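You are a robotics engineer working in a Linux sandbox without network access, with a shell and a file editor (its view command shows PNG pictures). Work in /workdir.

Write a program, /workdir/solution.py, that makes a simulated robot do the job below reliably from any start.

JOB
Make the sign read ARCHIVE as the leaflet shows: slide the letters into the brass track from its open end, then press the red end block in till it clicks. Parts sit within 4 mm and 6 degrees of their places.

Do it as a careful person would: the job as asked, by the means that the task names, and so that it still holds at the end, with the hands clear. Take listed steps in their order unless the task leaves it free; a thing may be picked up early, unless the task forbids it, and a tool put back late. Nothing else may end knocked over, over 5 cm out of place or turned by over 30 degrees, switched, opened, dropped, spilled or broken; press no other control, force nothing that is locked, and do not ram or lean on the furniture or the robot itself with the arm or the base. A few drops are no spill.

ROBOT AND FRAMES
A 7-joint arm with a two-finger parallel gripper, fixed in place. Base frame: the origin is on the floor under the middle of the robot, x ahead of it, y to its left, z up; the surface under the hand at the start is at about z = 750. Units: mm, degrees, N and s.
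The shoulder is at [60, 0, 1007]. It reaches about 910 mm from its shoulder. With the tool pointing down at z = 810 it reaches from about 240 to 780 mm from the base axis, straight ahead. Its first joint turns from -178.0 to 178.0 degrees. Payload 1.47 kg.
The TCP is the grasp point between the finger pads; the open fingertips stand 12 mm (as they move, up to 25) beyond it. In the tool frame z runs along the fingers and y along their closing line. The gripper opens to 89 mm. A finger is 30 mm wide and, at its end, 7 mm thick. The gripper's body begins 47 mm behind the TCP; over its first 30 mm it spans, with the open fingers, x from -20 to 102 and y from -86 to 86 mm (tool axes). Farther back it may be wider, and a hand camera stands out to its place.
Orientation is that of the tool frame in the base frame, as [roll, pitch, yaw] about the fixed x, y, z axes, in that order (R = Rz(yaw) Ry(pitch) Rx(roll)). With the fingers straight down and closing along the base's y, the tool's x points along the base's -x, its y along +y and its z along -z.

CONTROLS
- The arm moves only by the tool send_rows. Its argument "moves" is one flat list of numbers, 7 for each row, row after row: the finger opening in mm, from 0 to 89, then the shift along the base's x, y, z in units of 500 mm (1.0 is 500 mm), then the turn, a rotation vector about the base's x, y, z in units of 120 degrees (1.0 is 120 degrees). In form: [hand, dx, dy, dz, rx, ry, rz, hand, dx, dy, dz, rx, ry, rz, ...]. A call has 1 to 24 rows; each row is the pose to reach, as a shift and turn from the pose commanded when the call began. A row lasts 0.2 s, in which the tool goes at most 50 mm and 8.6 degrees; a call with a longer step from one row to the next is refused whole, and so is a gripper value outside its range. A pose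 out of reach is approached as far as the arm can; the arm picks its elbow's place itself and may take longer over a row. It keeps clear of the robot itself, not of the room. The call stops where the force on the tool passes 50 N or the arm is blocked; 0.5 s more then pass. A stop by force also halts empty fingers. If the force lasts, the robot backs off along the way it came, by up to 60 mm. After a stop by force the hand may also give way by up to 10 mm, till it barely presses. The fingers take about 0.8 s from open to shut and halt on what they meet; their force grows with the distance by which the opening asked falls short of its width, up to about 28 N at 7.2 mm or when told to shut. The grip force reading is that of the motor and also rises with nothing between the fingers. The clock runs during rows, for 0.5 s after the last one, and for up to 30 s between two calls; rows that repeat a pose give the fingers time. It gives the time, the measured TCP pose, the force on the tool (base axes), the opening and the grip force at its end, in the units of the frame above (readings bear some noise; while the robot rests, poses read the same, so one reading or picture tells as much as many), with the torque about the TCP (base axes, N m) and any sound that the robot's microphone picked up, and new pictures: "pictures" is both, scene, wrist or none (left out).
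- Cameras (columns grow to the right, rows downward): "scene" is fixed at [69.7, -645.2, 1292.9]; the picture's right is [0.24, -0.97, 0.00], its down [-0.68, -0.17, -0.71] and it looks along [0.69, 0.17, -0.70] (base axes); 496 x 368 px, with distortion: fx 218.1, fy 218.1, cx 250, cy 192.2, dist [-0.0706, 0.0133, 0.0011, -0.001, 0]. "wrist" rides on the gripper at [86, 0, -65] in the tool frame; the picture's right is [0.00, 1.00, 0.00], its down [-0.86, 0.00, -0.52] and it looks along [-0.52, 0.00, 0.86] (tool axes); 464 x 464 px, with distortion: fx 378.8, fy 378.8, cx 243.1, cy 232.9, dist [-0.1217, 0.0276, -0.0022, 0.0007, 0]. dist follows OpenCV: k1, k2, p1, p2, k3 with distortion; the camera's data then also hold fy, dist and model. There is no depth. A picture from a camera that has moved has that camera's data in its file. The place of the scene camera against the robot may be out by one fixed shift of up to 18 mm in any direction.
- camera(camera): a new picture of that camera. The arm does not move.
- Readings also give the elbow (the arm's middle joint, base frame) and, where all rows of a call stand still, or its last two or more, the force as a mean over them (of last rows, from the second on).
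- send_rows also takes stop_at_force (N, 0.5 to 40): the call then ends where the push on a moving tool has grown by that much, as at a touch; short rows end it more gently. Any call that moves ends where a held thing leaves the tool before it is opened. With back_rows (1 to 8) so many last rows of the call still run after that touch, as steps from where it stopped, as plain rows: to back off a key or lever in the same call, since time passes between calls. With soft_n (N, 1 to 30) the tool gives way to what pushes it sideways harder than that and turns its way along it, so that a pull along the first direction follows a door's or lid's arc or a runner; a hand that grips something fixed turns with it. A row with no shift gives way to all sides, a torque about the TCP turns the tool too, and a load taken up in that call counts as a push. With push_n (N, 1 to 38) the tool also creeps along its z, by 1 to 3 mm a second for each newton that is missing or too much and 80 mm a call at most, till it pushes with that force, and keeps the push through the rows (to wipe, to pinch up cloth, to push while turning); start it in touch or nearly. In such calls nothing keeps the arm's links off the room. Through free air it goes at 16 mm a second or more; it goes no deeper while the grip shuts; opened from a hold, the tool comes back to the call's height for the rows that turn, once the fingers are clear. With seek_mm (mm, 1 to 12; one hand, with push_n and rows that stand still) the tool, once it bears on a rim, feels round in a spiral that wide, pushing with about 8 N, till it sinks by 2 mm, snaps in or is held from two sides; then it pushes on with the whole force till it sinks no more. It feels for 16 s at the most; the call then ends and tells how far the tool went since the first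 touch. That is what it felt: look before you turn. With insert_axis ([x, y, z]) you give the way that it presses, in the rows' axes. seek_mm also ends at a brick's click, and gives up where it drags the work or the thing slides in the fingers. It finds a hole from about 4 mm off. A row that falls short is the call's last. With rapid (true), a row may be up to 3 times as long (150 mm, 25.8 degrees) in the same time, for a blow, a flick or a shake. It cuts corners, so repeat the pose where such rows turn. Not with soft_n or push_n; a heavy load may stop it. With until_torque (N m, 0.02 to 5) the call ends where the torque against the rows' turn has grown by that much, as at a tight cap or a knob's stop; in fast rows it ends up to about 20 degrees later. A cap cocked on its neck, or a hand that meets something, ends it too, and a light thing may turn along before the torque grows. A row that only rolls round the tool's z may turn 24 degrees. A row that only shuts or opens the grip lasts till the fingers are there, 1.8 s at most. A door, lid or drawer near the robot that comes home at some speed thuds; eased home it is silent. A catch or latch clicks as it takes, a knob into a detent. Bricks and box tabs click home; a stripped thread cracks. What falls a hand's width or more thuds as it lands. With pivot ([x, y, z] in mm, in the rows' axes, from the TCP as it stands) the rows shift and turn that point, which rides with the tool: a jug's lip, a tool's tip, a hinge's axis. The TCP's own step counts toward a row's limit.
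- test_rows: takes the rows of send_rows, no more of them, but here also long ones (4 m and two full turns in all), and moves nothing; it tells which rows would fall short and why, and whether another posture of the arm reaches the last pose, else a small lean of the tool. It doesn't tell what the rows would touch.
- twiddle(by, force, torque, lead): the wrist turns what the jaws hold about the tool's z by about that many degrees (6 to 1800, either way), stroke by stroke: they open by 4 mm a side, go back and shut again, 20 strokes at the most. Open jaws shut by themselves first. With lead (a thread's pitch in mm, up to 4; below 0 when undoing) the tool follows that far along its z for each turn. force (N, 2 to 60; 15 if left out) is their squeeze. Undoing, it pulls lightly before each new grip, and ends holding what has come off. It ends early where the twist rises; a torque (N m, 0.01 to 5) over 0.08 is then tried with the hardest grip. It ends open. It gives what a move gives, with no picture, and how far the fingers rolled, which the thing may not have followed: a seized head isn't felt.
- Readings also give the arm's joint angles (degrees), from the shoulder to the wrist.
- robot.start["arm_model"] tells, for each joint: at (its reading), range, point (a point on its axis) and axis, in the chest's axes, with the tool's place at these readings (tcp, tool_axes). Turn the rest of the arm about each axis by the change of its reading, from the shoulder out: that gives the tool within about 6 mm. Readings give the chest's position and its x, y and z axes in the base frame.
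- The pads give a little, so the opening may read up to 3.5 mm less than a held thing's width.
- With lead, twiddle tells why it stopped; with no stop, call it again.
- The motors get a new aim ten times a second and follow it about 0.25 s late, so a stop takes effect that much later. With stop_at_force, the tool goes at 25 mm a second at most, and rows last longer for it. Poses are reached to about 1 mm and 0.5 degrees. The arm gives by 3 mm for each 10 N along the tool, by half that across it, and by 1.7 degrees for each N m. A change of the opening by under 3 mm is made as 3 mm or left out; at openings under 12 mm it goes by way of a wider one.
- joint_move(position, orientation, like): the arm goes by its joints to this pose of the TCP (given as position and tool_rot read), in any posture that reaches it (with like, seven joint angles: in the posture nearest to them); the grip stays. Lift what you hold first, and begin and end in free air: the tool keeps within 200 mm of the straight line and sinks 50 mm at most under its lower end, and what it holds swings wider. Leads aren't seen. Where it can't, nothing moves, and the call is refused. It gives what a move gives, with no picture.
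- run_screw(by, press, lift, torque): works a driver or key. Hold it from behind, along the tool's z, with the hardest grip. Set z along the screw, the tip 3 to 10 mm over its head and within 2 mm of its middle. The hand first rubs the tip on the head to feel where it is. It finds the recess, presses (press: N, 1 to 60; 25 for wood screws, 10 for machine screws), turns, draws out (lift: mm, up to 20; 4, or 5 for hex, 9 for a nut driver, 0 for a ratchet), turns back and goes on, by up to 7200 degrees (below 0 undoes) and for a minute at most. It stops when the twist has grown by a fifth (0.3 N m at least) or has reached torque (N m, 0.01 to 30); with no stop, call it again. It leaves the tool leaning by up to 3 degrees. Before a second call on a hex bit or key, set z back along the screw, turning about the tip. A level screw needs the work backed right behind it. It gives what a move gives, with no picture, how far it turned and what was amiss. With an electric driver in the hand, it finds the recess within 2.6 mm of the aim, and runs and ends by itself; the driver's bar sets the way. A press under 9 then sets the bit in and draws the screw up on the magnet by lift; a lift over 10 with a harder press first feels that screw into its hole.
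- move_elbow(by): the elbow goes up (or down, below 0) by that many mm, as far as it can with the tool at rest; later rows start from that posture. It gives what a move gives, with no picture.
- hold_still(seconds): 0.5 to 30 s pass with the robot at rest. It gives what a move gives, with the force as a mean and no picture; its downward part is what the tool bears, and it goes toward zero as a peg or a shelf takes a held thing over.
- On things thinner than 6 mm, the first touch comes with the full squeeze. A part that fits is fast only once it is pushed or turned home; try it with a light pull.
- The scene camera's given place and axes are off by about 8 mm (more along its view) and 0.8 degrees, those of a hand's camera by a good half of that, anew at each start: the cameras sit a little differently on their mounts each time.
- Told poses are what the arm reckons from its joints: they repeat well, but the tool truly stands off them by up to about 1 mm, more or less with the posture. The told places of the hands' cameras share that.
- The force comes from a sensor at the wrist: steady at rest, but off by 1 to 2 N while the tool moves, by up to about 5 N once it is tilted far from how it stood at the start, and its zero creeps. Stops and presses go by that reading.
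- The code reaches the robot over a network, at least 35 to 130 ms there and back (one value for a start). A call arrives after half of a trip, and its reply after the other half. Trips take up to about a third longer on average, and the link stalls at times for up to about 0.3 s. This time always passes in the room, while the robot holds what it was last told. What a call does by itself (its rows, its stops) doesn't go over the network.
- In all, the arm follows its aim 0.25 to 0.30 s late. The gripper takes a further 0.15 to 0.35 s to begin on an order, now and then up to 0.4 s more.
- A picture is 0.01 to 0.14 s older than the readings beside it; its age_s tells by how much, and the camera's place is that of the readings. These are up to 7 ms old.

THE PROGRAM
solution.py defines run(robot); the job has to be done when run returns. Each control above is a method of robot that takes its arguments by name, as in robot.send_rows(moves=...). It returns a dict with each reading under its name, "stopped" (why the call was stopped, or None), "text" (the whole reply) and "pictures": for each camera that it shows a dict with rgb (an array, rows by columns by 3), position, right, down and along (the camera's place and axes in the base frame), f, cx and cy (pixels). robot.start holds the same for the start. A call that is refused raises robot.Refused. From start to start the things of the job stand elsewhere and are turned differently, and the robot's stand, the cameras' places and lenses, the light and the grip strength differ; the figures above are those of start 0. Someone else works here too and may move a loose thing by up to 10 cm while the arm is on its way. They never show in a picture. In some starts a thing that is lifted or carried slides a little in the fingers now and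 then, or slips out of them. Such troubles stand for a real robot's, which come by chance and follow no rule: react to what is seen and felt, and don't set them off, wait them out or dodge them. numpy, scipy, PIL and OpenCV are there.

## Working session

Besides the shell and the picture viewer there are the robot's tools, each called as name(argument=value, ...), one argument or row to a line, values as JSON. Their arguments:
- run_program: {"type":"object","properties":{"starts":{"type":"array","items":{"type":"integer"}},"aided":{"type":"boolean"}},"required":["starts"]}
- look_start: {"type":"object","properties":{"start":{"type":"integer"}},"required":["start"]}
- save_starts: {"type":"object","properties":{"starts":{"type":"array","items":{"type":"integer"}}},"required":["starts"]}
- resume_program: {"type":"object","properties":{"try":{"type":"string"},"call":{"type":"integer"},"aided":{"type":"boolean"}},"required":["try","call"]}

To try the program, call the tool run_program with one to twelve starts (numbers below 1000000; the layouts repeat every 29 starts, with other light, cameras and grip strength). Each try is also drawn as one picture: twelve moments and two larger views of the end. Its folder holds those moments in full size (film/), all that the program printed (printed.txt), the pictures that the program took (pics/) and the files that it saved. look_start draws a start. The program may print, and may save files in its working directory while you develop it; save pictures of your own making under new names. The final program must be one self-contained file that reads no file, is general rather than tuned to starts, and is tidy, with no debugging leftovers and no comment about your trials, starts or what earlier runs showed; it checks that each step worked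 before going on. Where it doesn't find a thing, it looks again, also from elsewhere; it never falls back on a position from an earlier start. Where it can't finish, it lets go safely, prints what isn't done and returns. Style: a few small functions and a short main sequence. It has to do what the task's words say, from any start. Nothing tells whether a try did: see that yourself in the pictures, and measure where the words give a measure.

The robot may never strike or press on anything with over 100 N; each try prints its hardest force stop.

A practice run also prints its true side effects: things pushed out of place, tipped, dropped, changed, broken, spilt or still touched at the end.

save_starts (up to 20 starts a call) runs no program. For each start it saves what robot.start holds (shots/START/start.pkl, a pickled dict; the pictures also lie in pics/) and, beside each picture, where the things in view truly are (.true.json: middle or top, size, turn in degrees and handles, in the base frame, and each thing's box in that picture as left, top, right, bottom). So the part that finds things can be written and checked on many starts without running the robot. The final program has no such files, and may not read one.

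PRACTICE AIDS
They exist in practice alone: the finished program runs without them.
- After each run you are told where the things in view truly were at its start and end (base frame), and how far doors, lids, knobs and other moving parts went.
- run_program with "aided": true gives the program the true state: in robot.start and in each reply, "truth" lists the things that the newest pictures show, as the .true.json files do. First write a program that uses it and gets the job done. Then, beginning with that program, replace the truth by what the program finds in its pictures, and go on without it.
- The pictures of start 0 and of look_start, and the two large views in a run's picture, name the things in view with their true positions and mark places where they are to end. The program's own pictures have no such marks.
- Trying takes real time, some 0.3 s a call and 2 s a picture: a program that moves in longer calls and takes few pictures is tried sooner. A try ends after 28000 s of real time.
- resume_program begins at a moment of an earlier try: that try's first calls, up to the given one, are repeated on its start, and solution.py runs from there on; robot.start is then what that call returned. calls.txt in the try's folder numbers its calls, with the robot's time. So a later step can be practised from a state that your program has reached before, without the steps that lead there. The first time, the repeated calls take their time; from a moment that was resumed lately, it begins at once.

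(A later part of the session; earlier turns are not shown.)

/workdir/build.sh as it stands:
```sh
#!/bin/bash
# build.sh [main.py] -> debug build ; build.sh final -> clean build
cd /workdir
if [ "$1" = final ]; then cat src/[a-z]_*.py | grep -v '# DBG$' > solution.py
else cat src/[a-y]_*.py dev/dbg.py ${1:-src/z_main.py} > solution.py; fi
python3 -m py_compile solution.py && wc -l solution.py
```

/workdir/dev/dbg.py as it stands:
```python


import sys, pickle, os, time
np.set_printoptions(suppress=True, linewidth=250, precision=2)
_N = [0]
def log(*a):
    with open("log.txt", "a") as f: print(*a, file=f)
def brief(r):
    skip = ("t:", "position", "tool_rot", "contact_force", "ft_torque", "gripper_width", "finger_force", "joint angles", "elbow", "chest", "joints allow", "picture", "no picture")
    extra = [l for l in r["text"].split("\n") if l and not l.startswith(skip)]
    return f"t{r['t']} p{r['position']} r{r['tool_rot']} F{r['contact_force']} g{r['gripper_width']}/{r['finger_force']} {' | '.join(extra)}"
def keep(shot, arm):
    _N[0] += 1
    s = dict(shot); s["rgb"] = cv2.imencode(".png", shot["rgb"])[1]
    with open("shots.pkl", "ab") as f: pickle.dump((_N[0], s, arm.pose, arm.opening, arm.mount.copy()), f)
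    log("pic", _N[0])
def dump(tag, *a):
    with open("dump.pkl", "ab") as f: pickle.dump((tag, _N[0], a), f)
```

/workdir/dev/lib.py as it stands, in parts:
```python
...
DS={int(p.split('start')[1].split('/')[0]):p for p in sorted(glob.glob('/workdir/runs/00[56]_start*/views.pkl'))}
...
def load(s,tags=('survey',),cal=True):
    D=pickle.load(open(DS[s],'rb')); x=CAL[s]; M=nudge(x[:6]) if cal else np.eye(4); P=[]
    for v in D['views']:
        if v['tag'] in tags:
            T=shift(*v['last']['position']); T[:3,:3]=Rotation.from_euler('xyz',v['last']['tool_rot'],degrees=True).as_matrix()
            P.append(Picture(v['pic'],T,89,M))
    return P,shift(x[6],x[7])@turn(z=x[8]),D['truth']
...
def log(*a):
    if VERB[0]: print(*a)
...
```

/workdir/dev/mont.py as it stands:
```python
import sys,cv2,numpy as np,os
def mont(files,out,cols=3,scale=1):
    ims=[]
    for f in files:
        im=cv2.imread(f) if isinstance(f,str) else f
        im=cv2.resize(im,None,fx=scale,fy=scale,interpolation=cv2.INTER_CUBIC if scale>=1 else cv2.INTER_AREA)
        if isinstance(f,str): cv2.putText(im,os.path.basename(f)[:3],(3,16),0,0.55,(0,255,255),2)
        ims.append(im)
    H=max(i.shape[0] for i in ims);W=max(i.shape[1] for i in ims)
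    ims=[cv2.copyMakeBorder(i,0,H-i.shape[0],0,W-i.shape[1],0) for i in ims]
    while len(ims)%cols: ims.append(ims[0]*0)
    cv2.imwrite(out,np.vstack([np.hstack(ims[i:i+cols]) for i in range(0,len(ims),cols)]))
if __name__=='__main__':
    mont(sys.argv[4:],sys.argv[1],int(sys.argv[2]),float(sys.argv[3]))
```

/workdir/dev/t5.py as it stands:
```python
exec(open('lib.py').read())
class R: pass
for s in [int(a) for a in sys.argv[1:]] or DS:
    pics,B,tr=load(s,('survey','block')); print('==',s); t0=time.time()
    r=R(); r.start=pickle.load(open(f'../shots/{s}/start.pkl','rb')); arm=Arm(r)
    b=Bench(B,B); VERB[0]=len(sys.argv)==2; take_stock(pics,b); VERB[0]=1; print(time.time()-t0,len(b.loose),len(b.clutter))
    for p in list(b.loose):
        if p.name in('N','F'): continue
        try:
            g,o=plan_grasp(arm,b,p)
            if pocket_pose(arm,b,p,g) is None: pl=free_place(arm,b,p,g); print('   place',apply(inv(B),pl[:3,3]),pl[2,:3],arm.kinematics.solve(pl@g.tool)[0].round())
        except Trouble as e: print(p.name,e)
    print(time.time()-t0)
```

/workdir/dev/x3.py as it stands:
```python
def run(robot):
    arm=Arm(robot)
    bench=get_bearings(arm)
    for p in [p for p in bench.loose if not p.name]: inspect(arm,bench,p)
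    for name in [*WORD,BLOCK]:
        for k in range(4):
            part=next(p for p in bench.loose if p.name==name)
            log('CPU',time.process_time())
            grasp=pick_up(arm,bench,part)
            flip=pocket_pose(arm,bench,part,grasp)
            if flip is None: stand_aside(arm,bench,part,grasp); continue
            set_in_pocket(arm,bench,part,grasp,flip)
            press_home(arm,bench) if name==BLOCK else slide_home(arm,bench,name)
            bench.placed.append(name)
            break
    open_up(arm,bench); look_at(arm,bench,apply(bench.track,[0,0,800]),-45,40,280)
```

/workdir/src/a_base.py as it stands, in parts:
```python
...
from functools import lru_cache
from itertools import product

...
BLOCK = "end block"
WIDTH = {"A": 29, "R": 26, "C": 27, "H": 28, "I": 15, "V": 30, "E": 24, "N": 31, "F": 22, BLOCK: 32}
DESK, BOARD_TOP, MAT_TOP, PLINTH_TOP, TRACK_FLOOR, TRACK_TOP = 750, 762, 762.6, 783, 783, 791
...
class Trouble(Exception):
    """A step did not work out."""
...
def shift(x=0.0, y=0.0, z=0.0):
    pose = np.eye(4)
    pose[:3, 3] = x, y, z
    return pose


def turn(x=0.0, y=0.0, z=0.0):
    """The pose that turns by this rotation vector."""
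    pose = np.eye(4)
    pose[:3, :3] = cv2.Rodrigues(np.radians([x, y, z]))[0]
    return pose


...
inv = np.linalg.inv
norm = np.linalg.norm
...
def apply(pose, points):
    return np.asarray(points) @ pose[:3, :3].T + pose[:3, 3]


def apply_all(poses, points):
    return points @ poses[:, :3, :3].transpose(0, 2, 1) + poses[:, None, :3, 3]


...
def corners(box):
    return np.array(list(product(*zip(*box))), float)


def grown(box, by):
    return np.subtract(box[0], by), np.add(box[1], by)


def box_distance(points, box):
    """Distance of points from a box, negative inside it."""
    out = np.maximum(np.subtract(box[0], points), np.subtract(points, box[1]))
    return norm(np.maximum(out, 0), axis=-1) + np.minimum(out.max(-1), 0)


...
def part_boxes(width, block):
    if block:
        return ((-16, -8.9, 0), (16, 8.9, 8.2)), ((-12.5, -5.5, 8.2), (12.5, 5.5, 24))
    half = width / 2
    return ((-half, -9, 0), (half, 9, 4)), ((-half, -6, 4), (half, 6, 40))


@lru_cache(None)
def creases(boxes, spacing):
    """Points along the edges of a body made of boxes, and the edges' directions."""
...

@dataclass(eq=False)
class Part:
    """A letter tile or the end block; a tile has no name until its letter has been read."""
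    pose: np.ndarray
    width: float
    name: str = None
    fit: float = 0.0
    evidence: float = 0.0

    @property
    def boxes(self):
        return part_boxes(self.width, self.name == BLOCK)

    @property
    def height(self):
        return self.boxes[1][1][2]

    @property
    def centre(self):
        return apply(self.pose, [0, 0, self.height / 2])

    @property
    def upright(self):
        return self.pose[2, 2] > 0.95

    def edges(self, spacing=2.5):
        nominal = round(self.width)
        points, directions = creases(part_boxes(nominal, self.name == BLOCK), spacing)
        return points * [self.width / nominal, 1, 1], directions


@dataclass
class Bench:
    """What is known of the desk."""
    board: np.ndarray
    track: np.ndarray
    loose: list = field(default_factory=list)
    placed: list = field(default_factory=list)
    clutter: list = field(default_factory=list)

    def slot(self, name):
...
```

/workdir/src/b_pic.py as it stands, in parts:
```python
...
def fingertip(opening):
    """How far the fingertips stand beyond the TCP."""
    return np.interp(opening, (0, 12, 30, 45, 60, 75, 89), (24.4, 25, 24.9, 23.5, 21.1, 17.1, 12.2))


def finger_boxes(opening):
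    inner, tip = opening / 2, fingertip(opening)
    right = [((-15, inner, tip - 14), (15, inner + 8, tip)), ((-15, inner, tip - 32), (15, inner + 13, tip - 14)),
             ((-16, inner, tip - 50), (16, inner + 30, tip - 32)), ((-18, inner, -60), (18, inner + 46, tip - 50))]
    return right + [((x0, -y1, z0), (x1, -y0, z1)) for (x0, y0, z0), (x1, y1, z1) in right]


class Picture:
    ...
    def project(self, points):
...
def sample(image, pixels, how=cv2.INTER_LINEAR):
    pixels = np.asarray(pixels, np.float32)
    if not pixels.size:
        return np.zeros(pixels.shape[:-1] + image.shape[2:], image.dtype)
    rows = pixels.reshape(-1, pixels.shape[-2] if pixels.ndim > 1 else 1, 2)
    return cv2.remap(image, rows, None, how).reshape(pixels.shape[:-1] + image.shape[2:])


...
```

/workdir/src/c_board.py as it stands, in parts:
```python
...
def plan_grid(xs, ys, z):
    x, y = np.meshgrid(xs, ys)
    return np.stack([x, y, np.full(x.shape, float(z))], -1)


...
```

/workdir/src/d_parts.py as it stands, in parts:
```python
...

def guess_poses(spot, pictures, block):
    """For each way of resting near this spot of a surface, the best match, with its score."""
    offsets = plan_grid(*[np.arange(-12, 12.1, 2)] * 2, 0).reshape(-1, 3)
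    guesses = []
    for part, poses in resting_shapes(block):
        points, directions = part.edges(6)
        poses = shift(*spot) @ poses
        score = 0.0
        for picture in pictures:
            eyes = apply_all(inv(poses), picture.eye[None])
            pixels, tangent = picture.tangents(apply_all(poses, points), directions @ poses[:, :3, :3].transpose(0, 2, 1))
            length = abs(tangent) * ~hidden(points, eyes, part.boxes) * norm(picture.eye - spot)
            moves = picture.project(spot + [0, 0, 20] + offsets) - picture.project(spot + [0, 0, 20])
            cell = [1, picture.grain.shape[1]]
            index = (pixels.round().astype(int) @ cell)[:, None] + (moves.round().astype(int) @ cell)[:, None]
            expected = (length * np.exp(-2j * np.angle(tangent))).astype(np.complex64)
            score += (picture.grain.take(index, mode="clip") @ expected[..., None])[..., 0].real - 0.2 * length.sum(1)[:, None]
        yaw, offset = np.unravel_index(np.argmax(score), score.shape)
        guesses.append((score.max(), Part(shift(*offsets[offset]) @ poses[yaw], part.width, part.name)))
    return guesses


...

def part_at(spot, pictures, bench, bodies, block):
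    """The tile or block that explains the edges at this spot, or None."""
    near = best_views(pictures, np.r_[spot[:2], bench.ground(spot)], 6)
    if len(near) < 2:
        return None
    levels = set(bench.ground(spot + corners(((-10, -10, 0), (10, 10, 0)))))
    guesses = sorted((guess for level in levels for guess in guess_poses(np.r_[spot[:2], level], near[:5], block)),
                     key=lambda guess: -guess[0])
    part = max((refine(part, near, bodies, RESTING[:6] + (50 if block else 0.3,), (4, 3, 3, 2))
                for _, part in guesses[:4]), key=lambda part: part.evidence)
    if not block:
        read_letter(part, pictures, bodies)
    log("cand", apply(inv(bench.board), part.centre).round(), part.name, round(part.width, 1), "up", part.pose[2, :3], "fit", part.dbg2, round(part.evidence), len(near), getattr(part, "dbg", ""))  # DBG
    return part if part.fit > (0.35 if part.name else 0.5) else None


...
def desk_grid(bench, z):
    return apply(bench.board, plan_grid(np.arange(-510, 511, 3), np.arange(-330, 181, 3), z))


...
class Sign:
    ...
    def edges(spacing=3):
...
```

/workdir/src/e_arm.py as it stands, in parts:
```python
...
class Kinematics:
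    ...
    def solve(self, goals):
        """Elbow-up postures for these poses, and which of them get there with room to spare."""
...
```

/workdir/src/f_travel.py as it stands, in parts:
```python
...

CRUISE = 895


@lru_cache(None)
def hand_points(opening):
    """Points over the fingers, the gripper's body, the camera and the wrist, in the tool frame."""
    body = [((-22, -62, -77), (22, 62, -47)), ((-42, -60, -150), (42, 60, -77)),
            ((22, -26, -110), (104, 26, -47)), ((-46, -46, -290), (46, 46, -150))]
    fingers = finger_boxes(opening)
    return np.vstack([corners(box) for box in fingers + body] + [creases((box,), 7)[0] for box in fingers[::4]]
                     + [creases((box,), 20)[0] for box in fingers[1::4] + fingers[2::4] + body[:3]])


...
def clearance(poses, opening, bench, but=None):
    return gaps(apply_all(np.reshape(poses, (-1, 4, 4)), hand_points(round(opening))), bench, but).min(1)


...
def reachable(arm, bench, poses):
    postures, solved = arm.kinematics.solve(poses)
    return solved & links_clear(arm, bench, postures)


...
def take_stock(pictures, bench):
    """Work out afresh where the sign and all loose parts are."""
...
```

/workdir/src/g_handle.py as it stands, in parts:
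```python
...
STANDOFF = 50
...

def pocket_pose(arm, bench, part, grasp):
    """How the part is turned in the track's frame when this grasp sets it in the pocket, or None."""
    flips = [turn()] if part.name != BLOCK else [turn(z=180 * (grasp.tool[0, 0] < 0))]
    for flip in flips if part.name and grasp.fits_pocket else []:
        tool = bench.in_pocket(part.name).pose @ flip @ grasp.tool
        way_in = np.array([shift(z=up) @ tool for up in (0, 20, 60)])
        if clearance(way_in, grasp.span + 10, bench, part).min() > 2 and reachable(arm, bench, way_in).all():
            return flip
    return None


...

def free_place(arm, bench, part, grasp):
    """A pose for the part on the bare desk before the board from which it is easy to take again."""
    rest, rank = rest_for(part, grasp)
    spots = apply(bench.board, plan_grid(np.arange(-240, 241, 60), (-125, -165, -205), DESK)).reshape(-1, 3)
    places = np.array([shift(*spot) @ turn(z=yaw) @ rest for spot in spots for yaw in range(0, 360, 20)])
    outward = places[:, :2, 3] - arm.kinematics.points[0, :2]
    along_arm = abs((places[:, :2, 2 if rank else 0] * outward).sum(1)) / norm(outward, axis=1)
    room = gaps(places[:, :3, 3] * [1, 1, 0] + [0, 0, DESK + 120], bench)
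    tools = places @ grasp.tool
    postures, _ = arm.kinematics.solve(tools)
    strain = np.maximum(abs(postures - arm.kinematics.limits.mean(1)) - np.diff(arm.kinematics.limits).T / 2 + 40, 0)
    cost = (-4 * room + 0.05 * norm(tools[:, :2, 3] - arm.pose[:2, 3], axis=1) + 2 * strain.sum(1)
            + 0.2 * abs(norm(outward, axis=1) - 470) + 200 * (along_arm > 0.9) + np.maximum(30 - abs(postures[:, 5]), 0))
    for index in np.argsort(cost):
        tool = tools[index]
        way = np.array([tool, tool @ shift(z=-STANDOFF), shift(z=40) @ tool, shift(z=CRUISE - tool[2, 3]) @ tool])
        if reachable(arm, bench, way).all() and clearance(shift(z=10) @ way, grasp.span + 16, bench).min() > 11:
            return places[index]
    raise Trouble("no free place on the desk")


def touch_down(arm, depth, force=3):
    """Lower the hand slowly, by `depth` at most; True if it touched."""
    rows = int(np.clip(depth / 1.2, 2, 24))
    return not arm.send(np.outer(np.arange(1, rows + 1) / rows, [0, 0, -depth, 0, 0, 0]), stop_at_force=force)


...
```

View /tmp/a.png

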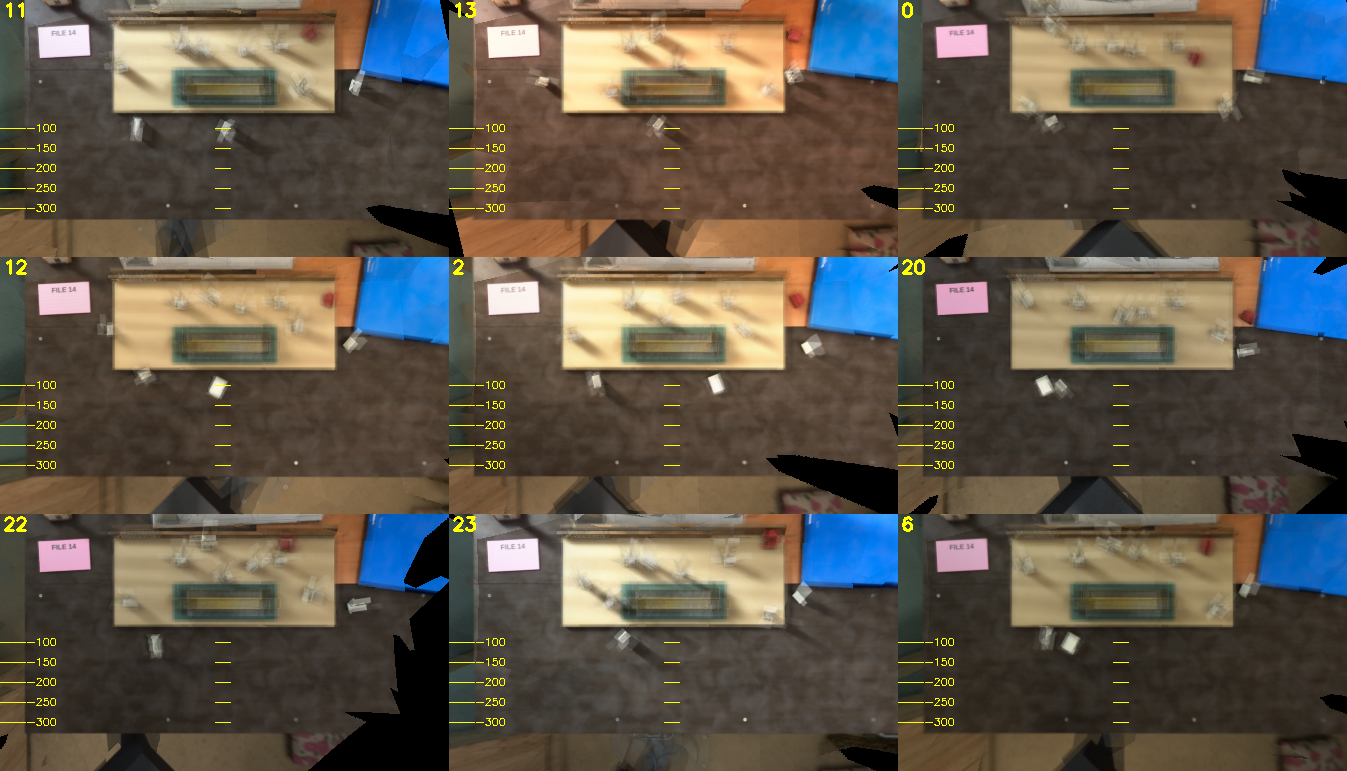

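```bash
cd /workdir && python3 - <<'E'
s=open('src/g_handle.py').read()
a=s.index('@dataclass\nclass Grasp'); b=s.index('def pocket_pose')
new='''@dataclass
class Grasp:
    """A way to hold a part: the tool's pose in the part's frame and the width between the fingers.

    `rest` is the most nearly upright way in which the hand can then put the part on a level surface.
    """
    tool: np.ndarray
    span: float
    rest: np.ndarray

    @property
    def fits_pocket(self):
        return abs(self.tool[1, 1]) > 0.99 and self.tool[2, 2] < -0.85


@lru_cache(None)
def grips(width, block):
    """For each pair of faces: their distance, tool poses that grip them, and the share of them gripped."""
    foot, body = part_boxes(width, block)
    height, found = body[1][2], []
    for closing, face, span in ((turn(z=90), foot if block else body, width), (turn(), body, 2 * body[1][1]),
                                (turn(x=90), body, height)):
        rolls = [shift(z=height / 2) @ closing @ turn(y=roll) @ turn(z=flip)
                 for roll, flip in product(range(0, 360, 10), (0, 180))]
        offsets = [shift(aside, 0, depth - fingertip(span)) for aside, depth in product(range(-12, 13, 3), range(-9, 13))]
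        tools = (np.array(rolls)[:, None] @ offsets).reshape(-1, 4, 4)
        pad = (-15, -99, -15), (15, 99, fingertip(span))
        counts = np.where(abs(closing[:3, 1]) > 0.5, 1, 9)
        patches = face[0] + np.subtract(face[1], face[0]) * (np.indices(counts).reshape(3, -1).T + 0.5) / counts
        share = np.clip(0.5 - box_distance(apply_all(inv(tools), patches), pad) / 3, 0, 1).mean(1)
        off_foot = span > 13 or box_distance(apply_all(inv(tools), creases((foot,), 6)[0]), pad).min(1) > 2.5
        sound = (share > 0.25) & off_foot
        found.append((span, tools[sound], share[sound]))
    return found


def grounded(part, pose):
    """This pose of the part, shifted to rest on the origin."""
    lowest = min(apply(pose, corners(box))[:, 2].min() for box in part.boxes)
    return shift(*-apply(pose, [0, 0, part.height / 2])[:2], -lowest) @ pose


def lean_cost(tools, span):
    """What it costs to lean the hand so over a surface at height 0; infinite where it would touch."""
    points = np.vstack([corners(box) for box in finger_boxes(span) + HAND_BODY])
    heights = tools[:, 2, :3] @ points.T + tools[:, 2, 3:]
    room = (heights - np.where(points[:, 2] < -30, 9, 0)).min(1)
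    lean = np.degrees(np.arccos(np.clip(-tools[:, 2, 2], -1, 1)))
    cost = 0.008 * lean ** 2 + 4 * np.maximum(3.5 - room, 0)
    return np.where((room > 1.8) & (lean < 72) & (abs(tools[:, 2, 1]) < 0.5), cost, np.inf)


def grasp_options(part):
    """Grasps and their costs, cheapest first: broad, steep ones from which the part can be stood up."""
    block, options = part.name == BLOCK, []
    tip = 20 if block else 8
    rests = [(0, turn()), (25, turn(x=tip)), (25, turn(x=-tip))]
    rests += [(120, pose @ flip) for pose in lying_poses(block)[block:] for flip in (turn(), turn(z=180))]
    rests = [(extra, grounded(part, pose)) for extra, pose in rests]
    for span, tools, share in grips(round(part.width), block):
        putting = np.array([extra + lean_cost(pose @ tools, span) for extra, pose in rests])
        aside = abs(apply_all(inv(tools), np.array([[0, 0, part.height / 2]]))[:, 0, 0])
        cost = (1.3 * lean_cost(grounded(part, part.pose) @ tools, span) + putting.min(0)
                + 14 / np.minimum(share, 0.6) + 10 * share + 0.5 * aside)
        options += [(cost[i], Grasp(tools[i], span, rests[putting[:, i].argmin()][1]))
                    for i in np.flatnonzero(np.isfinite(cost))]
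    return sorted(((cost + 100 * (not grasp.fits_pocket), grasp) for cost, grasp in options), key=lambda o: o[0])


def plan_grasp(arm, bench, part):
    """The best grasp that is free and within reach, and the opening to come in with."""
    options, best = grasp_options(part), (np.inf, None, None)
    while options and options[0][0] < best[0]:
        batch, options = options[:200], options[200:]
        tools = part.pose @ np.array([grasp.tool for _, grasp in batch])
        usable = reachable(arm, bench, tools) & reachable(arm, bench, tools @ shift(z=-STANDOFF))
        for (cost, grasp), tool in compress(zip(batch, tools), usable):
            if cost >= best[0] or clearance(tool, grasp.span, bench, part)[0] < 1.5:
                continue
            cost += 100 * (grasp.fits_pocket and bool(part.name) and pocket_pose(arm, bench, part, grasp) is None)
            way_in = [tool @ shift(z=-back) for back in (0, 12, 25, STANDOFF)]
            for spare, extra in ((22, 0), (14, 8), (8, 30), (5, 120)):
                room = clearance(shift(z=2) @ way_in, grasp.span + spare, bench, part).min()
                total = cost + extra + 12 * max(3.8 - room, 0)
                if room > 1 and total < best[0]:
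                    best = total, grasp, grasp.span + spare
    if best[1] is None:
        raise Trouble("no grasp is free and within reach")
    log("GRASP", part.name, round(best[0]), "span", best[1].span, "open", best[2], "tool in part", best[1].tool[:3, 1:].T.ravel(), "lean", np.degrees(np.arccos([-(part.pose @ best[1].tool)[2, 2], -(best[1].rest @ best[1].tool)[2, 2]*.99999, best[1].rest[2, 2]])).round())  # DBG
    return best[1:]


'''
s=s[:a]+new+s[b:]
a=s.index('def free_place'); b=s.index('def touch_down')
s=s[:a]+'''def free_place(arm, bench, grasp):
    """A pose for the held part on the bare desk before the board from which it is easy to take again."""
    spots = apply(bench.board, plan_grid(np.arange(-300, 301, 50), (-150, -200), DESK)).reshape(-1, 3)
    places = np.array([shift(*spot) @ turn(z=yaw) @ grasp.rest for spot in spots for yaw in range(0, 360, 20)])
    tools = places @ grasp.tool
    postures, _ = arm.kinematics.solve(tools)
    low, high = arm.kinematics.limits.T
    strain = np.maximum(40 - np.minimum(postures - low, high - postures), 0).sum(1) + np.maximum(30 - abs(postures[:, 5]), 0)
    crowding = sum(np.maximum(130 - norm(places[:, :3, 3] - other.centre, axis=1), 0) for other in bench.loose)
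    reach = norm(places[:, :2, 3] - arm.kinematics.points[0, :2], axis=1)
    cost = 2 * strain + 2 * crowding + 0.3 * abs(reach - 490) + 0.05 * norm((tools - arm.pose)[:, :2, 3], axis=1)
    for index in np.argsort(cost):
        tool = tools[index]
        way = np.array([tool, tool @ shift(z=-STANDOFF), shift(z=40) @ tool, shift(z=CRUISE - tool[2, 3]) @ tool])
        if reachable(arm, bench, way).all() and clearance(shift(z=10) @ way, grasp.span + 16, bench).min() > 6:
            return places[index]
    raise Trouble("no free place on the desk")


'''+s[b:]
s=s.replace("free_place(arm, bench, part, grasp)","free_place(arm, bench, grasp)")
open('src/g_handle.py','w').write(s)

s=open('src/f_travel.py').read()
s=s.replace('''CRUISE = 895
''','''CRUISE = 895
HAND_BODY = [((-22, -62, -77), (22, 62, -47)), ((-42, -60, -150), (42, 60, -77)),
             ((22, -26, -110), (104, 26, -47)), ((-46, -46, -290), (46, 46, -150))]
''').replace('''    body = [((-22, -62, -77), (22, 62, -47)), ((-42, -60, -150), (42, 60, -77)),
            ((22, -26, -110), (104, 26, -47)), ((-46, -46, -290), (46, 46, -150))]
''','').replace("fingers + body]","fingers + HAND_BODY]").replace("+ body[:3]","+ HAND_BODY[:3]")
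open('src/f_travel.py','w').write(s)

s=open('src/d_parts.py').read()
a=s.index('@lru_cache(None)\ndef resting_shapes'); b=s.index('def guess_poses')
s=s[:a]+'''def lying_poses(block):
    """How a part is turned when it lies on its side, and on its face."""
    return turn(y=102.5 if block else 90), turn(x=101 if block else 94.8)


def grounded(part, pose):
    """This pose of the part, shifted to rest on the origin."""
    lowest = min(apply(pose, corners(box))[:, 2].min() for box in part.boxes)
    return shift(*-apply(pose, [0, 0, part.height / 2])[:2], -lowest) @ pose


@lru_cache(None)
def resting_shapes(block):
    """The ways a part can rest on the origin, in groups that differ by their yaw alone."""
    rests = zip((turn(), turn(x=180), *lying_poses(block)), (180, 180, 360, 360))
    parts = [Part(turn(), WIDTH[BLOCK], BLOCK)] if block else [Part(turn(), width) for width in (15, 23.5, 28.5)]
    return [(part, np.array([turn(z=yaw) @ grounded(part, rest) for yaw in range(0, span, 10)]))
            for part, (rest, span) in product(parts, rests)]


'''+s[b:]
open('src/d_parts.py','w').write(s)
s=open('src/g_handle.py').read()
a=s.index('def grounded'); b=s.index('def lean_cost')
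s=s[:a]+s[b:]
open('src/g_handle.py','w').write(s)
s=open('src/a_base.py').read()
s=s.replace("from itertools import product","from itertools import compress, product")
open('src/a_base.py','w').write(s)
s=open('dev/t5.py').read().replace("free_place(arm,b,p,g)","free_place(arm,b,g)")
open('dev/t5.py','w').write(s)
E
cd dev && python3 t5.py 0 | cut -c1-200
```

```text
== 0
SIGN [0.67 0.55 0.  ] [-0.17 -0.02  0.09] [ 0.   -0.   -0.02]
cand [-176.  -81.  770.] None 27.1 up [ 0.01 -0.    1.  ] fit [0.58 0.77 0.67] 220 5 [(0.41, 'E'), (0.64, 'C')]
cand [256. -46. 782.] H 28 up [ 0.01 -0.01  1.  ] fit [0.55 0.51 0.51] 173 6 [(0.47, 'N'), (0.81, 'H')]
cand [-351.   93.  758.] None 23.4 up [ 0.14  0.98 -0.13] fit [0.15 0.22 0.38] -20 5 [(-0.16, 'E'), (-0.07, 'F')]
cand [-223.  -45.  783.] None 29.8 up [0.   0.01 1.  ] fit [0.76 0.66 0.57] 298 6 
cand [323.  25. 763.] None 25.0 up [-1.   -0.01  0.01] fit [0.69 0.56 0.82] 272 6 [(-0.13, 'C'), (-0.06, 'H')]
cand [-172.  139.  782.] None 24.0 up [ 0.01 -0.01  1.  ] fit [0.73 0.71 0.66] 188 4 
cand [-25.  97. 782.] A 29 up [-0.    0.01  1.  ] fit [0.81 0.67 0.44] 224 6 [(0.49, 'R'), (0.91, 'A')]
cand [-111.   97.  782.] N 31 up [-0.01  0.01  1.  ] fit [0.69 0.59 0.49] 239 6 [(0.55, 'H'), (0.94, 'N')]
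cand [ 61. 170. 757.] None 19.3 up [-1.  0.  0.] fit [0.02 0.01 0.37] -3 3 
cand [135.  97. 782.] F 22 up [-0.  0.  1.] fit [0.77 0.58 0.6 ] 237 6 [(0.66, 'E'), (0.94, 'F')]
cand [117. 168. 762.] None 29.2 up [-1.   -0.01  0.  ] fit [0.01 0.08 0.75] 11 3 
cand [ 27.  85. 782.] I 15 up [0.01 0.01 1.  ] fit [0.79 0.7  0.53] 185 6 [(-0.27, 'A'), (0.93, 'I')]
cand [-52. 175. 758.] None 18.0 up [-1.   -0.01  0.  ] fit [0.  0.  0.7] 12 2 
cand [ -6. 175. 758.] None 22.9 up [-0.    1.   -0.08] fit [0.03 0.   0.69] 4 2 
cand [-107.  -52.  757.] None 14.0 up [-1.    0.03 -0.01] fit [0.2  0.   0.72] 56 6 
cand [167. 180. 758.] None 23.5 up [ 0.    1.   -0.06] fit [0.16 0.31 0.6 ] 8 2 [(0.06, 'R'), (0.07, 'E')]
cand [-115.  176.  757.] None 14.3 up [-1. -0. -0.] fit [0.02 0.   0.59] 6 2 
cand [-82. 119. 770.] None 16.5 up [-1.    0.03  0.  ] fit [0.22 0.08 0.24] -38 5 
cand [-360.  140.  758.] None 26.2 up [-0.03  1.   -0.09] fit [0.33 0.01 0.33] -5 2 
cand [-91.   0. 797.] None 24.4 up [ 0.01  1.   -0.09] fit [0.43 0.56 0.54] 73 4 [(0.01, 'R'), (0.04, 'A')]
cand [161.  97. 782.] None 30.8 up [ 0.02 -0.02 -1.  ] fit [0.19 0.26 0.26] -36 6 [(-0.21, 'N'), (-0.09, 'V')]
cand [180.  70. 770.] end block 32 up [ 0.    0.98 -0.22] fit [0.59 0.54 0.72] 193 6 
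PARTS [('N', 31, [544.0, -360.0, 782.0], 0.59), ('F', 22, [371.0, -534.0, 782.0], 0.6), ('A', 29, [484.0, -420.0, 782.0], 0.67), ('end block', 32, [320.0, -546.0, 770.0], 0.59), ('I', 15, [439.0, -449
8.888705968856812 11 1
GRASP A 29 span 12 open 34 tool in part [ 0.  1.  0.  0.  0. -1. -0.  0. 43.] lean [0. 0. 0.]
GRASP end block 203 span 32 open 54 tool in part [-1.    0.    0.   -0.   -1.   -0.    0.   24.71 15.  ] lean [13. 70. 20.]
   place [-303.72 -151.73  753.04] [0.   0.34 0.94] [[ 21.  50.  -1.  94. -46.  94. 153.]]
GRASP I 29 span 12 open 34 tool in part [ 0.  1.  0.  0.  0. -1. -0.  0. 43.] lean [1. 0. 0.]
GRASP H 29 span 12 open 34 tool in part [ 0.  1.  0.  0.  0. -1. -0.  0. 43.] lean [1. 0. 0.]
GRASP None 29 span 12 open 34 tool in part [ 0.  1.  0.  0.  0. -1. -0.  0. 43.] lean [0. 0. 0.]
   place [-300. -150.  750.] [0. 0. 1.] [[ -6.  13.  -1. 133.   0.  34. 113.]]
GRASP None 251 span 40 open 62 tool in part [  0.     0.     1.     1.    -0.     0.   -20.97  -3.    20.  ] lean [ 1.  0. 90.]
   place [-314.13 -135.85  762.52] [-1.  0.  0.] [[ -6.  14.  -0. 134.   0.  32.  84.]]
GRASP None 31 span 12 open 34 tool in part [ 0.    1.    0.    0.17  0.   -0.98 -3.99  0.   42.65] lean [10. 10.  0.]
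   place [-300. -150.  750.] [0. 0. 1.] [[-10.  13.  -0. 133.  18.  35.  75.]]
GRASP None 29 span 12 open 34 tool in part [ 0.  1.  0.  0.  0. -1. -0.  0. 43.] lean [1. 0. 0.]
   place [-300. -150.  750.] [0. 0. 1.] [[ -6.  13.  -1. 133.   0.  34. 113.]]
GRASP None 204 span 24 open 46 tool in part [-1.    0.    0.   -0.   -0.94 -0.34  0.   26.25 29.55] lean [25. 70.  0.]
   place [-300. -150.  750.] [0. 0. 1.] [[ 21.  50.  -1.  94. -45.  95. 152.]]
17.23997449874878
```

```bash
cd /workdir && python3 - <<'E'
s=open('src/d_parts.py').read()
s=s.replace('''def part_at(''','''def paleness(tile, pictures):
    """Blue over red of the tile's bright parts: near 1 for ivory, less for wood and brass."""
    inside = apply(tile.pose, creases(((tuple(grown(tile.boxes[1], -4)[0]), tuple(grown(tile.boxes[1], -4)[1])),), 4)[0])
    red, _, blue = np.percentile(np.vstack([sample(p.smooth, p.project(inside)) for p in pictures]), 65, axis=0)
    return blue / (red + 1)


def part_at(''')
s=s.replace('''len(near), getattr(part, "dbg", ""))''','''len(near), "pale %.2f" % paleness(part, near), getattr(part, "dbg", ""))''')
s=s.replace("np.arange(-330, 181, 3)","np.arange(-330, 160, 3)")
open('src/d_parts.py','w').write(s)
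E
cd dev && cat > t8.py <<'E'
exec(open('lib.py').read())
def log(*a):
    if a[0]=='cand' and np.median(a[7])>0.25: print(*a[1:4],*a[7:])
for s in [int(a) for a in sys.argv[1:]] or DS:
    pics,B,tr=load(s,('survey','block')); print('==',s)
    b=Bench(B,B); take_stock(pics,b); print(len(b.loose))
E
python3 t8.py 0 2 6 11 > /tmp/o1 & python3 t8.py 12 13 20 22 23 > /tmp/o2; wait; cat /tmp/o1 /tmp/o2 | cut -c1-120
```

```text
== 0
[-176.  -81.  770.] None 27.1 [0.58 0.77 0.67] 220 5 pale 0.91 [(0.41, 'E'), (0.64, 'C')]
[256. -46. 782.] H 28 [0.55 0.51 0.51] 173 6 pale 0.88 [(0.47, 'N'), (0.81, 'H')]
[323.  25. 763.] None 25.4 [0.68 0.56 0.81] 253 6 pale 0.89 [(-0.14, 'C'), (-0.04, 'H')]
[-223.  -45.  783.] None 29.8 [0.76 0.66 0.57] 298 6 pale 0.92 
[-25.  97. 782.] A 29 [0.81 0.67 0.44] 224 6 pale 0.91 [(0.49, 'R'), (0.91, 'A')]
[-172.  139.  782.] None 24.0 [0.73 0.71 0.66] 188 4 pale 0.82 
[-111.   97.  782.] N 31 [0.69 0.59 0.49] 239 6 pale 0.90 [(0.55, 'H'), (0.94, 'N')]
[135.  97. 782.] F 22 [0.77 0.58 0.6 ] 237 6 pale 0.85 [(0.66, 'E'), (0.94, 'F')]
[ 27.  85. 782.] I 15 [0.79 0.7  0.53] 185 6 pale 0.88 [(-0.27, 'A'), (0.93, 'I')]
[-360.  138.  758.] None 30.2 [0.34 0.01 0.29] -7 2 pale 0.89 
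[-91.   0. 797.] None 24.4 [0.43 0.56 0.54] 73 4 pale 0.38 [(0.01, 'R'), (0.04, 'A')]
[161.  97. 782.] None 30.8 [0.19 0.26 0.26] -36 6 pale 0.58 [(-0.21, 'N'), (-0.09, 'V')]
[-95.  52. 769.] None 16.1 [0.01 0.5  0.44] 22 6 pale 0.65 
[180.  70. 770.] end block 32 [0.59 0.54 0.72] 193 6 pale 0.39 
11
== 2
[105. -95. 758.] None 27.1 [0.59 0.64 0.79] 221 5 pale 0.95 
[333.  -6. 770.] None 26.0 [0.53 0.7  0.71] 201 5 pale 0.93 
[-192.  -90.  770.] V 30 [0.67 0.65 0.64] 239 5 pale 0.93 [(0.22, 'A'), (0.83, 'V')]
[-354.   92.  758.] None 23.5 [0.15 0.26 0.35] -22 5 pale 0.96 
[-248.   21.  782.] E 24 [0.7  0.6  0.56] 197 6 pale 0.95 [(0.7, 'F'), (0.93, 'E')]
[-110.   97.  782.] N 31 [0.59 0.46 0.65] 223 6 pale 0.94 [(0.55, 'H'), (0.93, 'N')]
[172.  36. 782.] H 28 [0.66 0.74 0.54] 207 6 pale 0.97 [(0.49, 'N'), (0.84, 'H')]
[-93.   1. 798.] None 24.0 [0.44 0.6  0.51] 80 4 pale 0.41 [(0.05, 'E'), (0.14, 'A')]
[ 13. 112. 782.] None 28.5 [0.84 0.53 0.59] 267 6 pale 0.93 
[135.  97. 782.] F 22 [0.8  0.61 0.56] 219 6 pale 0.94 [(0.63, 'E'), (0.95, 'F')]
[-24.  59. 782.] I 15 [0.78 0.62 0.59] 182 6 pale 0.92 [(-0.04, 'A'), (0.9, 'I')]
[-89.  51. 769.] None 14.0 [0.01 0.48 0.44] 20 6 pale 0.73 
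[-91. -51. 770.] None 15.1 [0.01 0.49 0.58] 57 6 pale 0.61 [(-0.09, 'E'), (0.0, 'F')]
[307. 111. 758.] end block 32 [0.64 0.56 0.55] 165 6 pale 0.31 
11
== 6
[-128. -100.  757.] None 30.4 [0.67 0.51 0.81] 284 6 pale 0.89 
[303.  31. 771.] None 26.2 [0.61 0.61 0.78] 177 4 pale 0.92 
[-186.  -85.  763.] C 27 [0.61 0.65 0.8 ] 270 6 pale 0.90 [(0.48, 'E'), (0.81, 'C')]
[-238.   81.  781.] E 24 [0.64 0.79 0.67] 229 6 pale 0.94 [(0.66, 'F'), (0.88, 'E')]
[-110.   97.  782.] N 31 [0.74 0.56 0.58] 234 5 pale 0.93 [(0.56, 'H'), (0.91, 'N')]
[-28. 126. 782.] A 29 [0.77 0.51 0.56] 176 4 pale 0.87 [(0.5, 'R'), (0.88, 'A')]
[135.  97. 782.] F 22 [0.76 0.47 0.52] 151 5 pale 0.90 [(0.68, 'E'), (0.96, 'F')]
[231. -17. 782.] H 28 [0.64 0.76 0.59] 177 5 pale 0.93 [(0.48, 'N'), (0.89, 'H')]
[ 33. 111. 782.] I 15 [0.69 0.6  0.51] 130 5 pale 0.86 [(-0.22, 'A'), (0.95, 'I')]
[-91.   1. 797.] None 23.7 [0.43 0.5  0.53] 68 4 pale 0.38 [(0.06, 'A'), (0.06, 'E')]
[-359.  134.  757.] None 24.0 [0.33 0.01 0.29] -9 2 pale 0.92 
[-86.  52. 769.] None 16.4 [0.02 0.43 0.43] 9 5 pale 0.69 
[282.  32. 783.] None 22.0 [0.4  0.21 0.41] 34 4 pale 0.94 [(-0.1, 'C'), (-0.01, 'E')]
[-111.  -50.  767.] None 14.0 [0.05 0.27 0.41] -9 5 pale 0.65 
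[-426.   83.  758.] None 14.0 [0.09 0.43 0.57] 32 3 pale 0.88 
[205. 130. 769.] end block 32 [0.58 0.45 0.66] 159 6 pale 0.32 
11
== 11
[323.   7. 770.] H 28 [0.51 0.71 0.78] 134 3 pale 1.01 [(0.52, 'N'), (0.91, 'H')]
[  4. -98. 769.] C 27 [0.67 0.78 0.78] 335 6 pale 0.99 [(0.48, 'E'), (0.9, 'C')]
[-217.  -95.  764.] V 30 [0.71 0.72 0.71] 246 5 pale 1.00 [(0.27, 'R'), (0.75, 'V')]
[-345.   86.  770.] None 20.0 [0.5  0.26 0.23] 19 4 pale 1.00 
[-110.   97.  782.] N 31 [0.65 0.44 0.66] 213 5 pale 1.00 [(0.55, 'H'), (0.88, 'N')]
[188.  -4. 781.] R 26 [0.62 0.63 0.57] 185 6 pale 1.00 [(0.49, 'E'), (0.89, 'R')]
[-83.  99. 782.] None 26.0 [0.13 0.3  0.38] -23 5 pale 0.78 [(-0.15, 'E'), (-0.14, 'R')]
[-257.   49.  781.] None 24.2 [0.71 0.58 0.57] 200 6 pale 1.00 [(0.6, 'F'), (0.66, 'E')]
[-54.  84. 782.] A 29 [0.7  0.5  0.58] 224 6 pale 0.99 [(0.38, 'R'), (0.79, 'A')]
[134.  97. 781.] F 22 [0.78 0.53 0.6 ] 173 5 pale 1.01 [(0.67, 'E'), (0.94, 'F')]
[ 47.  87. 782.] I 15 [0.39 0.66 0.57] 122 6 pale 1.01 [(-0.28, 'A'), (0.92, 'I')]
[-91.   0. 797.] None 23.7 [0.53 0.52 0.56] 82 4 pale 0.41 [(0.03, 'E'), (0.08, 'A')]
[-92.  51. 771.] None 15.0 [0.03 0.49 0.49] 33 5 pale 0.78 
[ 59.  37. 770.] None 15.9 [0.3  0.02 0.51] 15 6 pale 1.32 
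[214. 127. 771.] end block 32 [0.7  0.57 0.6 ] 117 3 pale 0.40 
11
== 12
[ -16. -103.  757.] None 30.1 [0.7  0.68 0.88] 226 4 pale 0.90 
[311.   5. 771.] None 28.0 [0.71 0.74 0.78] 212 4 pale 0.90 
[-198.  -72.  770.] C 27 [0.68 0.76 0.75] 283 6 pale 0.90 [(0.43, 'E'), (0.83, 'C')]
[-349.  101.  758.] None 26.9 [0.27 0.12 0.26] -25 4 pale 0.89 
[-285.   38.  769.] E 24 [0.67 0.77 0.66] 194 5 pale 0.93 [(0.53, 'F'), (0.83, 'E')]
[178.  42. 782.] R 26 [0.68 0.82 0.66] 237 6 pale 0.94 [(0.33, 'E'), (0.79, 'R')]
[-34. 109. 782.] A 29 [0.74 0.61 0.57] 286 6 pale 0.95 [(0.46, 'R'), (0.94, 'A')]
[-359.  137.  757.] None 30.0 [0.32 0.02 0.26] -12 2 pale 0.89 
[-109.   97.  782.] N 31 [0.72 0.48 0.6 ] 247 6 pale 0.91 [(0.51, 'H'), (0.84, 'N')]
[135.  97. 782.] F 22 [0.86 0.63 0.58] 234 6 pale 0.91 [(0.64, 'E'), (0.95, 'F')]
[ 44.  86. 782.] None 14.6 [0.86 0.65 0.6 ] 210 6 pale 0.88 
[-421.   83.  758.] None 14.0 [0.27 0.01 0.49] 10 4 pale 0.89 
[257. 107. 770.] end block 32 [0.75 0.62 0.7 ] 254 6 pale 0.36 
10
== 13
[289.  30. 770.] H 28 [0.62 0.62 0.65] 150 4 pale 0.92 [(0.5, 'N'), (0.93, 'H')]
[-37. -89. 770.] C 27 [0.66 0.72 0.7 ] 285 6 pale 0.91 [(0.45, 'E'), (0.85, 'C')]
[-324.   18.  770.] E 24 [0.66 0.71 0.7 ] 238 5 pale 0.89 [(0.56, 'F'), (0.77, 'E')]
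[-110.   97.  782.] N 31 [0.61 0.46 0.64] 213 6 pale 0.90 [(0.53, 'H'), (0.9, 'N')]
[-42. 123. 781.] A 29 [0.76 0.44 0.68] 220 5 pale 0.74 [(0.46, 'R'), (0.92, 'A')]
[135.  97. 781.] F 22 [0.77 0.55 0.56] 203 6 pale 0.92 [(0.63, 'E'), (0.94, 'F')]
[  7.  57. 782.] I 15 [0.62 0.46 0.48] 139 6 pale 0.92 [(-0.35, 'A'), (0.83, 'I')]
[-153.   -9.  781.] V 30 [0.7  0.62 0.63] 242 6 pale 0.91 [(0.23, 'R'), (0.77, 'V')]
[231.  -4. 781.] None 25.8 [0.63 0.65 0.63] 212 6 pale 0.93 
[-145.  -37.  757.] None 29.8 [0.27 0.25 0.3 ] -3 6 pale 0.62 [(-0.17, 'C'), (-0.16, 'A')]
[-91.   1. 797.] None 24.1 [0.5  0.51 0.49] 74 4 pale 0.33 [(0.03, 'E'), (0.08, 'A')]
[-95.  36. 774.] None 20.9 [0.35 0.09 0.58] 45 6 pale 0.93 
[301. 128. 757.] end block 32 [0.61 0.38 0.57] 86 3 pale 0.36 
10
== 20
[-194.  -98.  757.] None 29.8 [0.84 0.63 0.92] 242 4 pale 0.93 
[305. -13. 763.] None 24.6 [0.73 0.81 0.81] 300 6 pale 0.97 [(0.31, 'E'), (0.62, 'R')]
[-153.  -99.  770.] C 27 [0.84 0.78 0.67] 292 5 pale 0.92 [(0.41, 'E'), (0.82, 'C')]
[-239.  104.  782.] E 24 [0.82 0.75 0.62] 251 6 pale 0.94 [(0.67, 'F'), (0.89, 'E')]
[  5.  66. 782.] A 29 [0.81 0.85 0.66] 292 6 pale 0.93 [(0.48, 'R'), (0.91, 'A')]
[-110.   97.  782.] N 31 [0.78 0.73 0.63] 280 6 pale 0.94 [(0.46, 'H'), (0.91, 'N')]
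[243.  22. 782.] H 28 [0.91 0.78 0.54] 269 6 pale 0.93 [(0.5, 'N'), (0.95, 'H')]
[135.  97. 782.] F 22 [0.87 0.77 0.55] 240 6 pale 0.92 [(0.59, 'E'), (0.93, 'F')]
[-83. 176. 798.] None 28.3 [0.35 0.35 0.39] 19 2 pale 0.96 
[ 52.  74. 781.] I 15 [0.75 0.83 0.65] 220 6 pale 0.92 [(-0.32, 'A'), (0.94, 'I')]
[-94.   0. 797.] None 23.8 [0.45 0.49 0.46] 58 4 pale 0.41 [(0.07, 'A'), (0.08, 'E')]
[314.  70. 758.] end block 32 [0.76 0.58 0.7 ] 220 6 pale 0.35 
10
== 22
[328.  -9. 764.] None 27.0 [0.7  0.79 0.79] 157 3 pale 0.94 [(-0.06, 'C'), (0.02, 'H')]
[-174. -104.  763.] C 27 [0.68 0.82 0.89] 264 5 pale 0.93 [(0.51, 'E'), (0.84, 'C')]
[-44. 134. 782.] A 29 [0.82 0.72 0.59] 143 3 pale 0.78 [(0.48, 'R'), (0.93, 'A')]
[164. 152. 758.] None 25.7 [0.42 0.29 0.29] 9 3 pale 0.34 
[135.  97. 782.] F 22 [0.86 0.71 0.61] 249 6 pale 0.95 [(0.64, 'E'), (0.95, 'F')]
[-110.   97.  782.] N 31 [0.77 0.64 0.65] 275 6 pale 0.95 [(0.53, 'H'), (0.94, 'N')]
[-240.    0.  782.] V 30 [0.87 0.74 0.61] 321 6 pale 0.95 [(0.27, 'H'), (0.86, 'V')]
[215.  18. 781.] None 25.5 [0.75 0.82 0.64] 244 6 pale 0.93 
[ 70.  85. 782.] E 24 [0.76 0.76 0.65] 251 6 pale 0.94 [(0.69, 'F'), (0.94, 'E')]
[ -3.  59. 781.] I 15 [0.69 0.81 0.66] 208 6 pale 0.94 [(-0.25, 'A'), (0.93, 'I')]
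[-428.   90.  758.] None 26.8 [0.08 0.62 0.71] 35 2 pale 0.85 
[-91.   0. 797.] None 24.4 [0.5  0.58 0.5 ] 77 4 pale 0.40 [(0.05, 'E'), (0.06, 'A')]
[-88.  37. 770.] None 16.4 [0.38 0.06 0.55] 32 6 pale 1.26 
[155. 136. 770.] end block 32 [0.64 0.49 0.59] 106 4 pale 0.33 
12
== 23
[312.  13. 770.] None 27.9 [0.65 0.64 0.74] 138 3 pale 0.99 
[-123.  -87.  770.] C 27 [0.62 0.74 0.77] 242 5 pale 0.99 [(0.47, 'E'), (0.87, 'C')]
[236. -37. 782.] R 26 [0.74 0.69 0.72] 150 3 pale 0.99 [(0.4, 'E'), (0.79, 'R')]
[-59.  92. 782.] None 28.7 [0.86 0.65 0.59] 229 5 pale 0.99 
[-156.    1.  782.] V 30 [0.76 0.63 0.59] 245 6 pale 1.00 [(0.2, 'H'), (0.86, 'V')]
[-110.   97.  782.] N 31 [0.71 0.47 0.65] 212 5 pale 0.98 [(0.47, 'H'), (0.85, 'N')]
[135.  97. 782.] F 22 [0.8  0.6  0.72] 204 4 pale 0.99 [(0.68, 'E'), (0.95, 'F')]
[-225.   48.  782.] E 24 [0.6  0.68 0.58] 185 6 pale 1.00 [(0.68, 'F'), (0.86, 'E')]
[ 21.  65. 782.] I 15 [0.89 0.67 0.66] 234 6 pale 0.99 [(-0.25, 'A'), (0.9, 'I')]
[ 93.  19. 776.] None 30.8 [0.3  0.42 0.55] 32 3 pale 1.04 
[237. 142. 770.] end block 32 [0.71 0.66 0.52] 86 3 pale 0.33 
9
```

```bash
cd /workdir && python3 - <<'E'
s=open('src/d_parts.py').read()
s=s.replace('''    inside = apply(tile.pose, creases(((tuple(grown(tile.boxes[1], -4)[0]), tuple(grown(tile.boxes[1], -4)[1])),), 4)[0])
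''','''    inside = (apply(tile.pose, tile.edges(6)[0]) + tile.centre) / 2
''')
s=s.replace('''    return part if part.fit > (0.35 if part.name else 0.5) else None''','''    if part.name:
        return part if part.fit > 0.35 else None
    return part if part.fit > 0.5 and part.evidence > 60 and paleness(part, near) > 0.6 else None''')
open('src/d_parts.py','w').write(s)
E
./build.sh dev/x3.py
```

```text
1260 solution.py
```

run_program(
  starts=[1],
)

```text
start 1: the program crashed; ended at 593 s after 331 calls; force stops 18, the hardest at 76 N; side effects: letters e is still touched; picture: runs/009_start1/film.png
truly, at the start (base frame, mm): letter a tile middle [520.0, -456.0, 782.0], turned -135.0 degrees; letter r tile middle [314.0, -553.0, 782.0], turned 120.0 degrees; letter c tile middle [382.0, -341.0, 770.0], turned -72.0 degrees; letter h tile middle [210.0, -612.0, 770.0], turned 157.0 degrees; letter i tile middle [465.0, -477.0, 782.0], turned 103.0 degrees; letter v tile middle [499.0, -218.0, 770.0], turned 52.0 degrees; letter e tile middle [600.0, -348.0, 782.0], turned 37.0 degrees; end block middle [295.0, -648.0, 770.0], turned 49.0 degrees; sign base middle [434.0, -405.0, 785.0], turned -135.0 degrees; sign parts board middle [470.0, -442.0, 764.0], turned -135.0 degrees; letter n tile middle [580.0, -396.0, 782.0], turned -135.0 degrees; letter f tile middle [407.0, -569.0, 782.0], turned -135.0 degrees; sign leaflet middle [646.0, -596.0, 883.0], turned -136.0 degrees
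truly, at the end (base frame, mm): letter h tile middle [442.0, -400.0, 805.0], turned -134.0 degrees; letter i tile middle [427.0, -415.0, 805.0], turned -134.0 degrees; letter v tile middle [372.0, -471.0, 805.0], turned -134.0 degrees; letter e tile middle [379.0, -476.0, 845.0], turned -135.0 degrees; end block middle [295.0, -648.0, 770.0], turned 49.0 degrees; sign base middle [435.0, -406.0, 785.0], turned -134.0 degrees; letter f tile middle [407.0, -569.0, 782.0], turned -135.0 degrees; sign parts board middle [470.0, -442.0, 764.0], turned -135.0 degrees; sign leaflet middle [646.0, -596.0, 883.0], turned -136.0 degrees; white-clipped folder middle [248.0, -877.0, 763.0], turned -143.0 degrees; white-clipped folder cover middle [235.0, -881.0, 766.0], turned to -0.0 degrees (shut 0.0, open 182.0); manila folder cover middle [216.0, -881.0, 759.0], turned to -0.0 degrees (shut 0.0, open 182.0)
truly, parts that move: white-clipped folder cover turns from 0 (shut) to 182 (open) degrees: -0 at the start, -0 to -0 on the way, -0 at the end; manila folder cover turns from 0 (shut) to 182 (open) degrees: -0 at the start, -0 to -0 on the way, -0 at the end; navy folder cover turns from 0 (shut) to 182 (open) degrees: -0 at the start, -0 to -0 on the way, -0 at the end
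Traceback (most recent call last):
  File "solution.py", line 1256, in run
    set_in_pocket(arm,bench,part,grasp,flip)
    ~~~~~~~~~~~~~^^^^^^^^^^^^^^^^^^^^^^^^^^^
  File "solution.py", line 1189, in set_in_pocket
    raise Trouble("the part does not go into the pocket")
<run_path>.Trouble: the part does not go into the pocket
```

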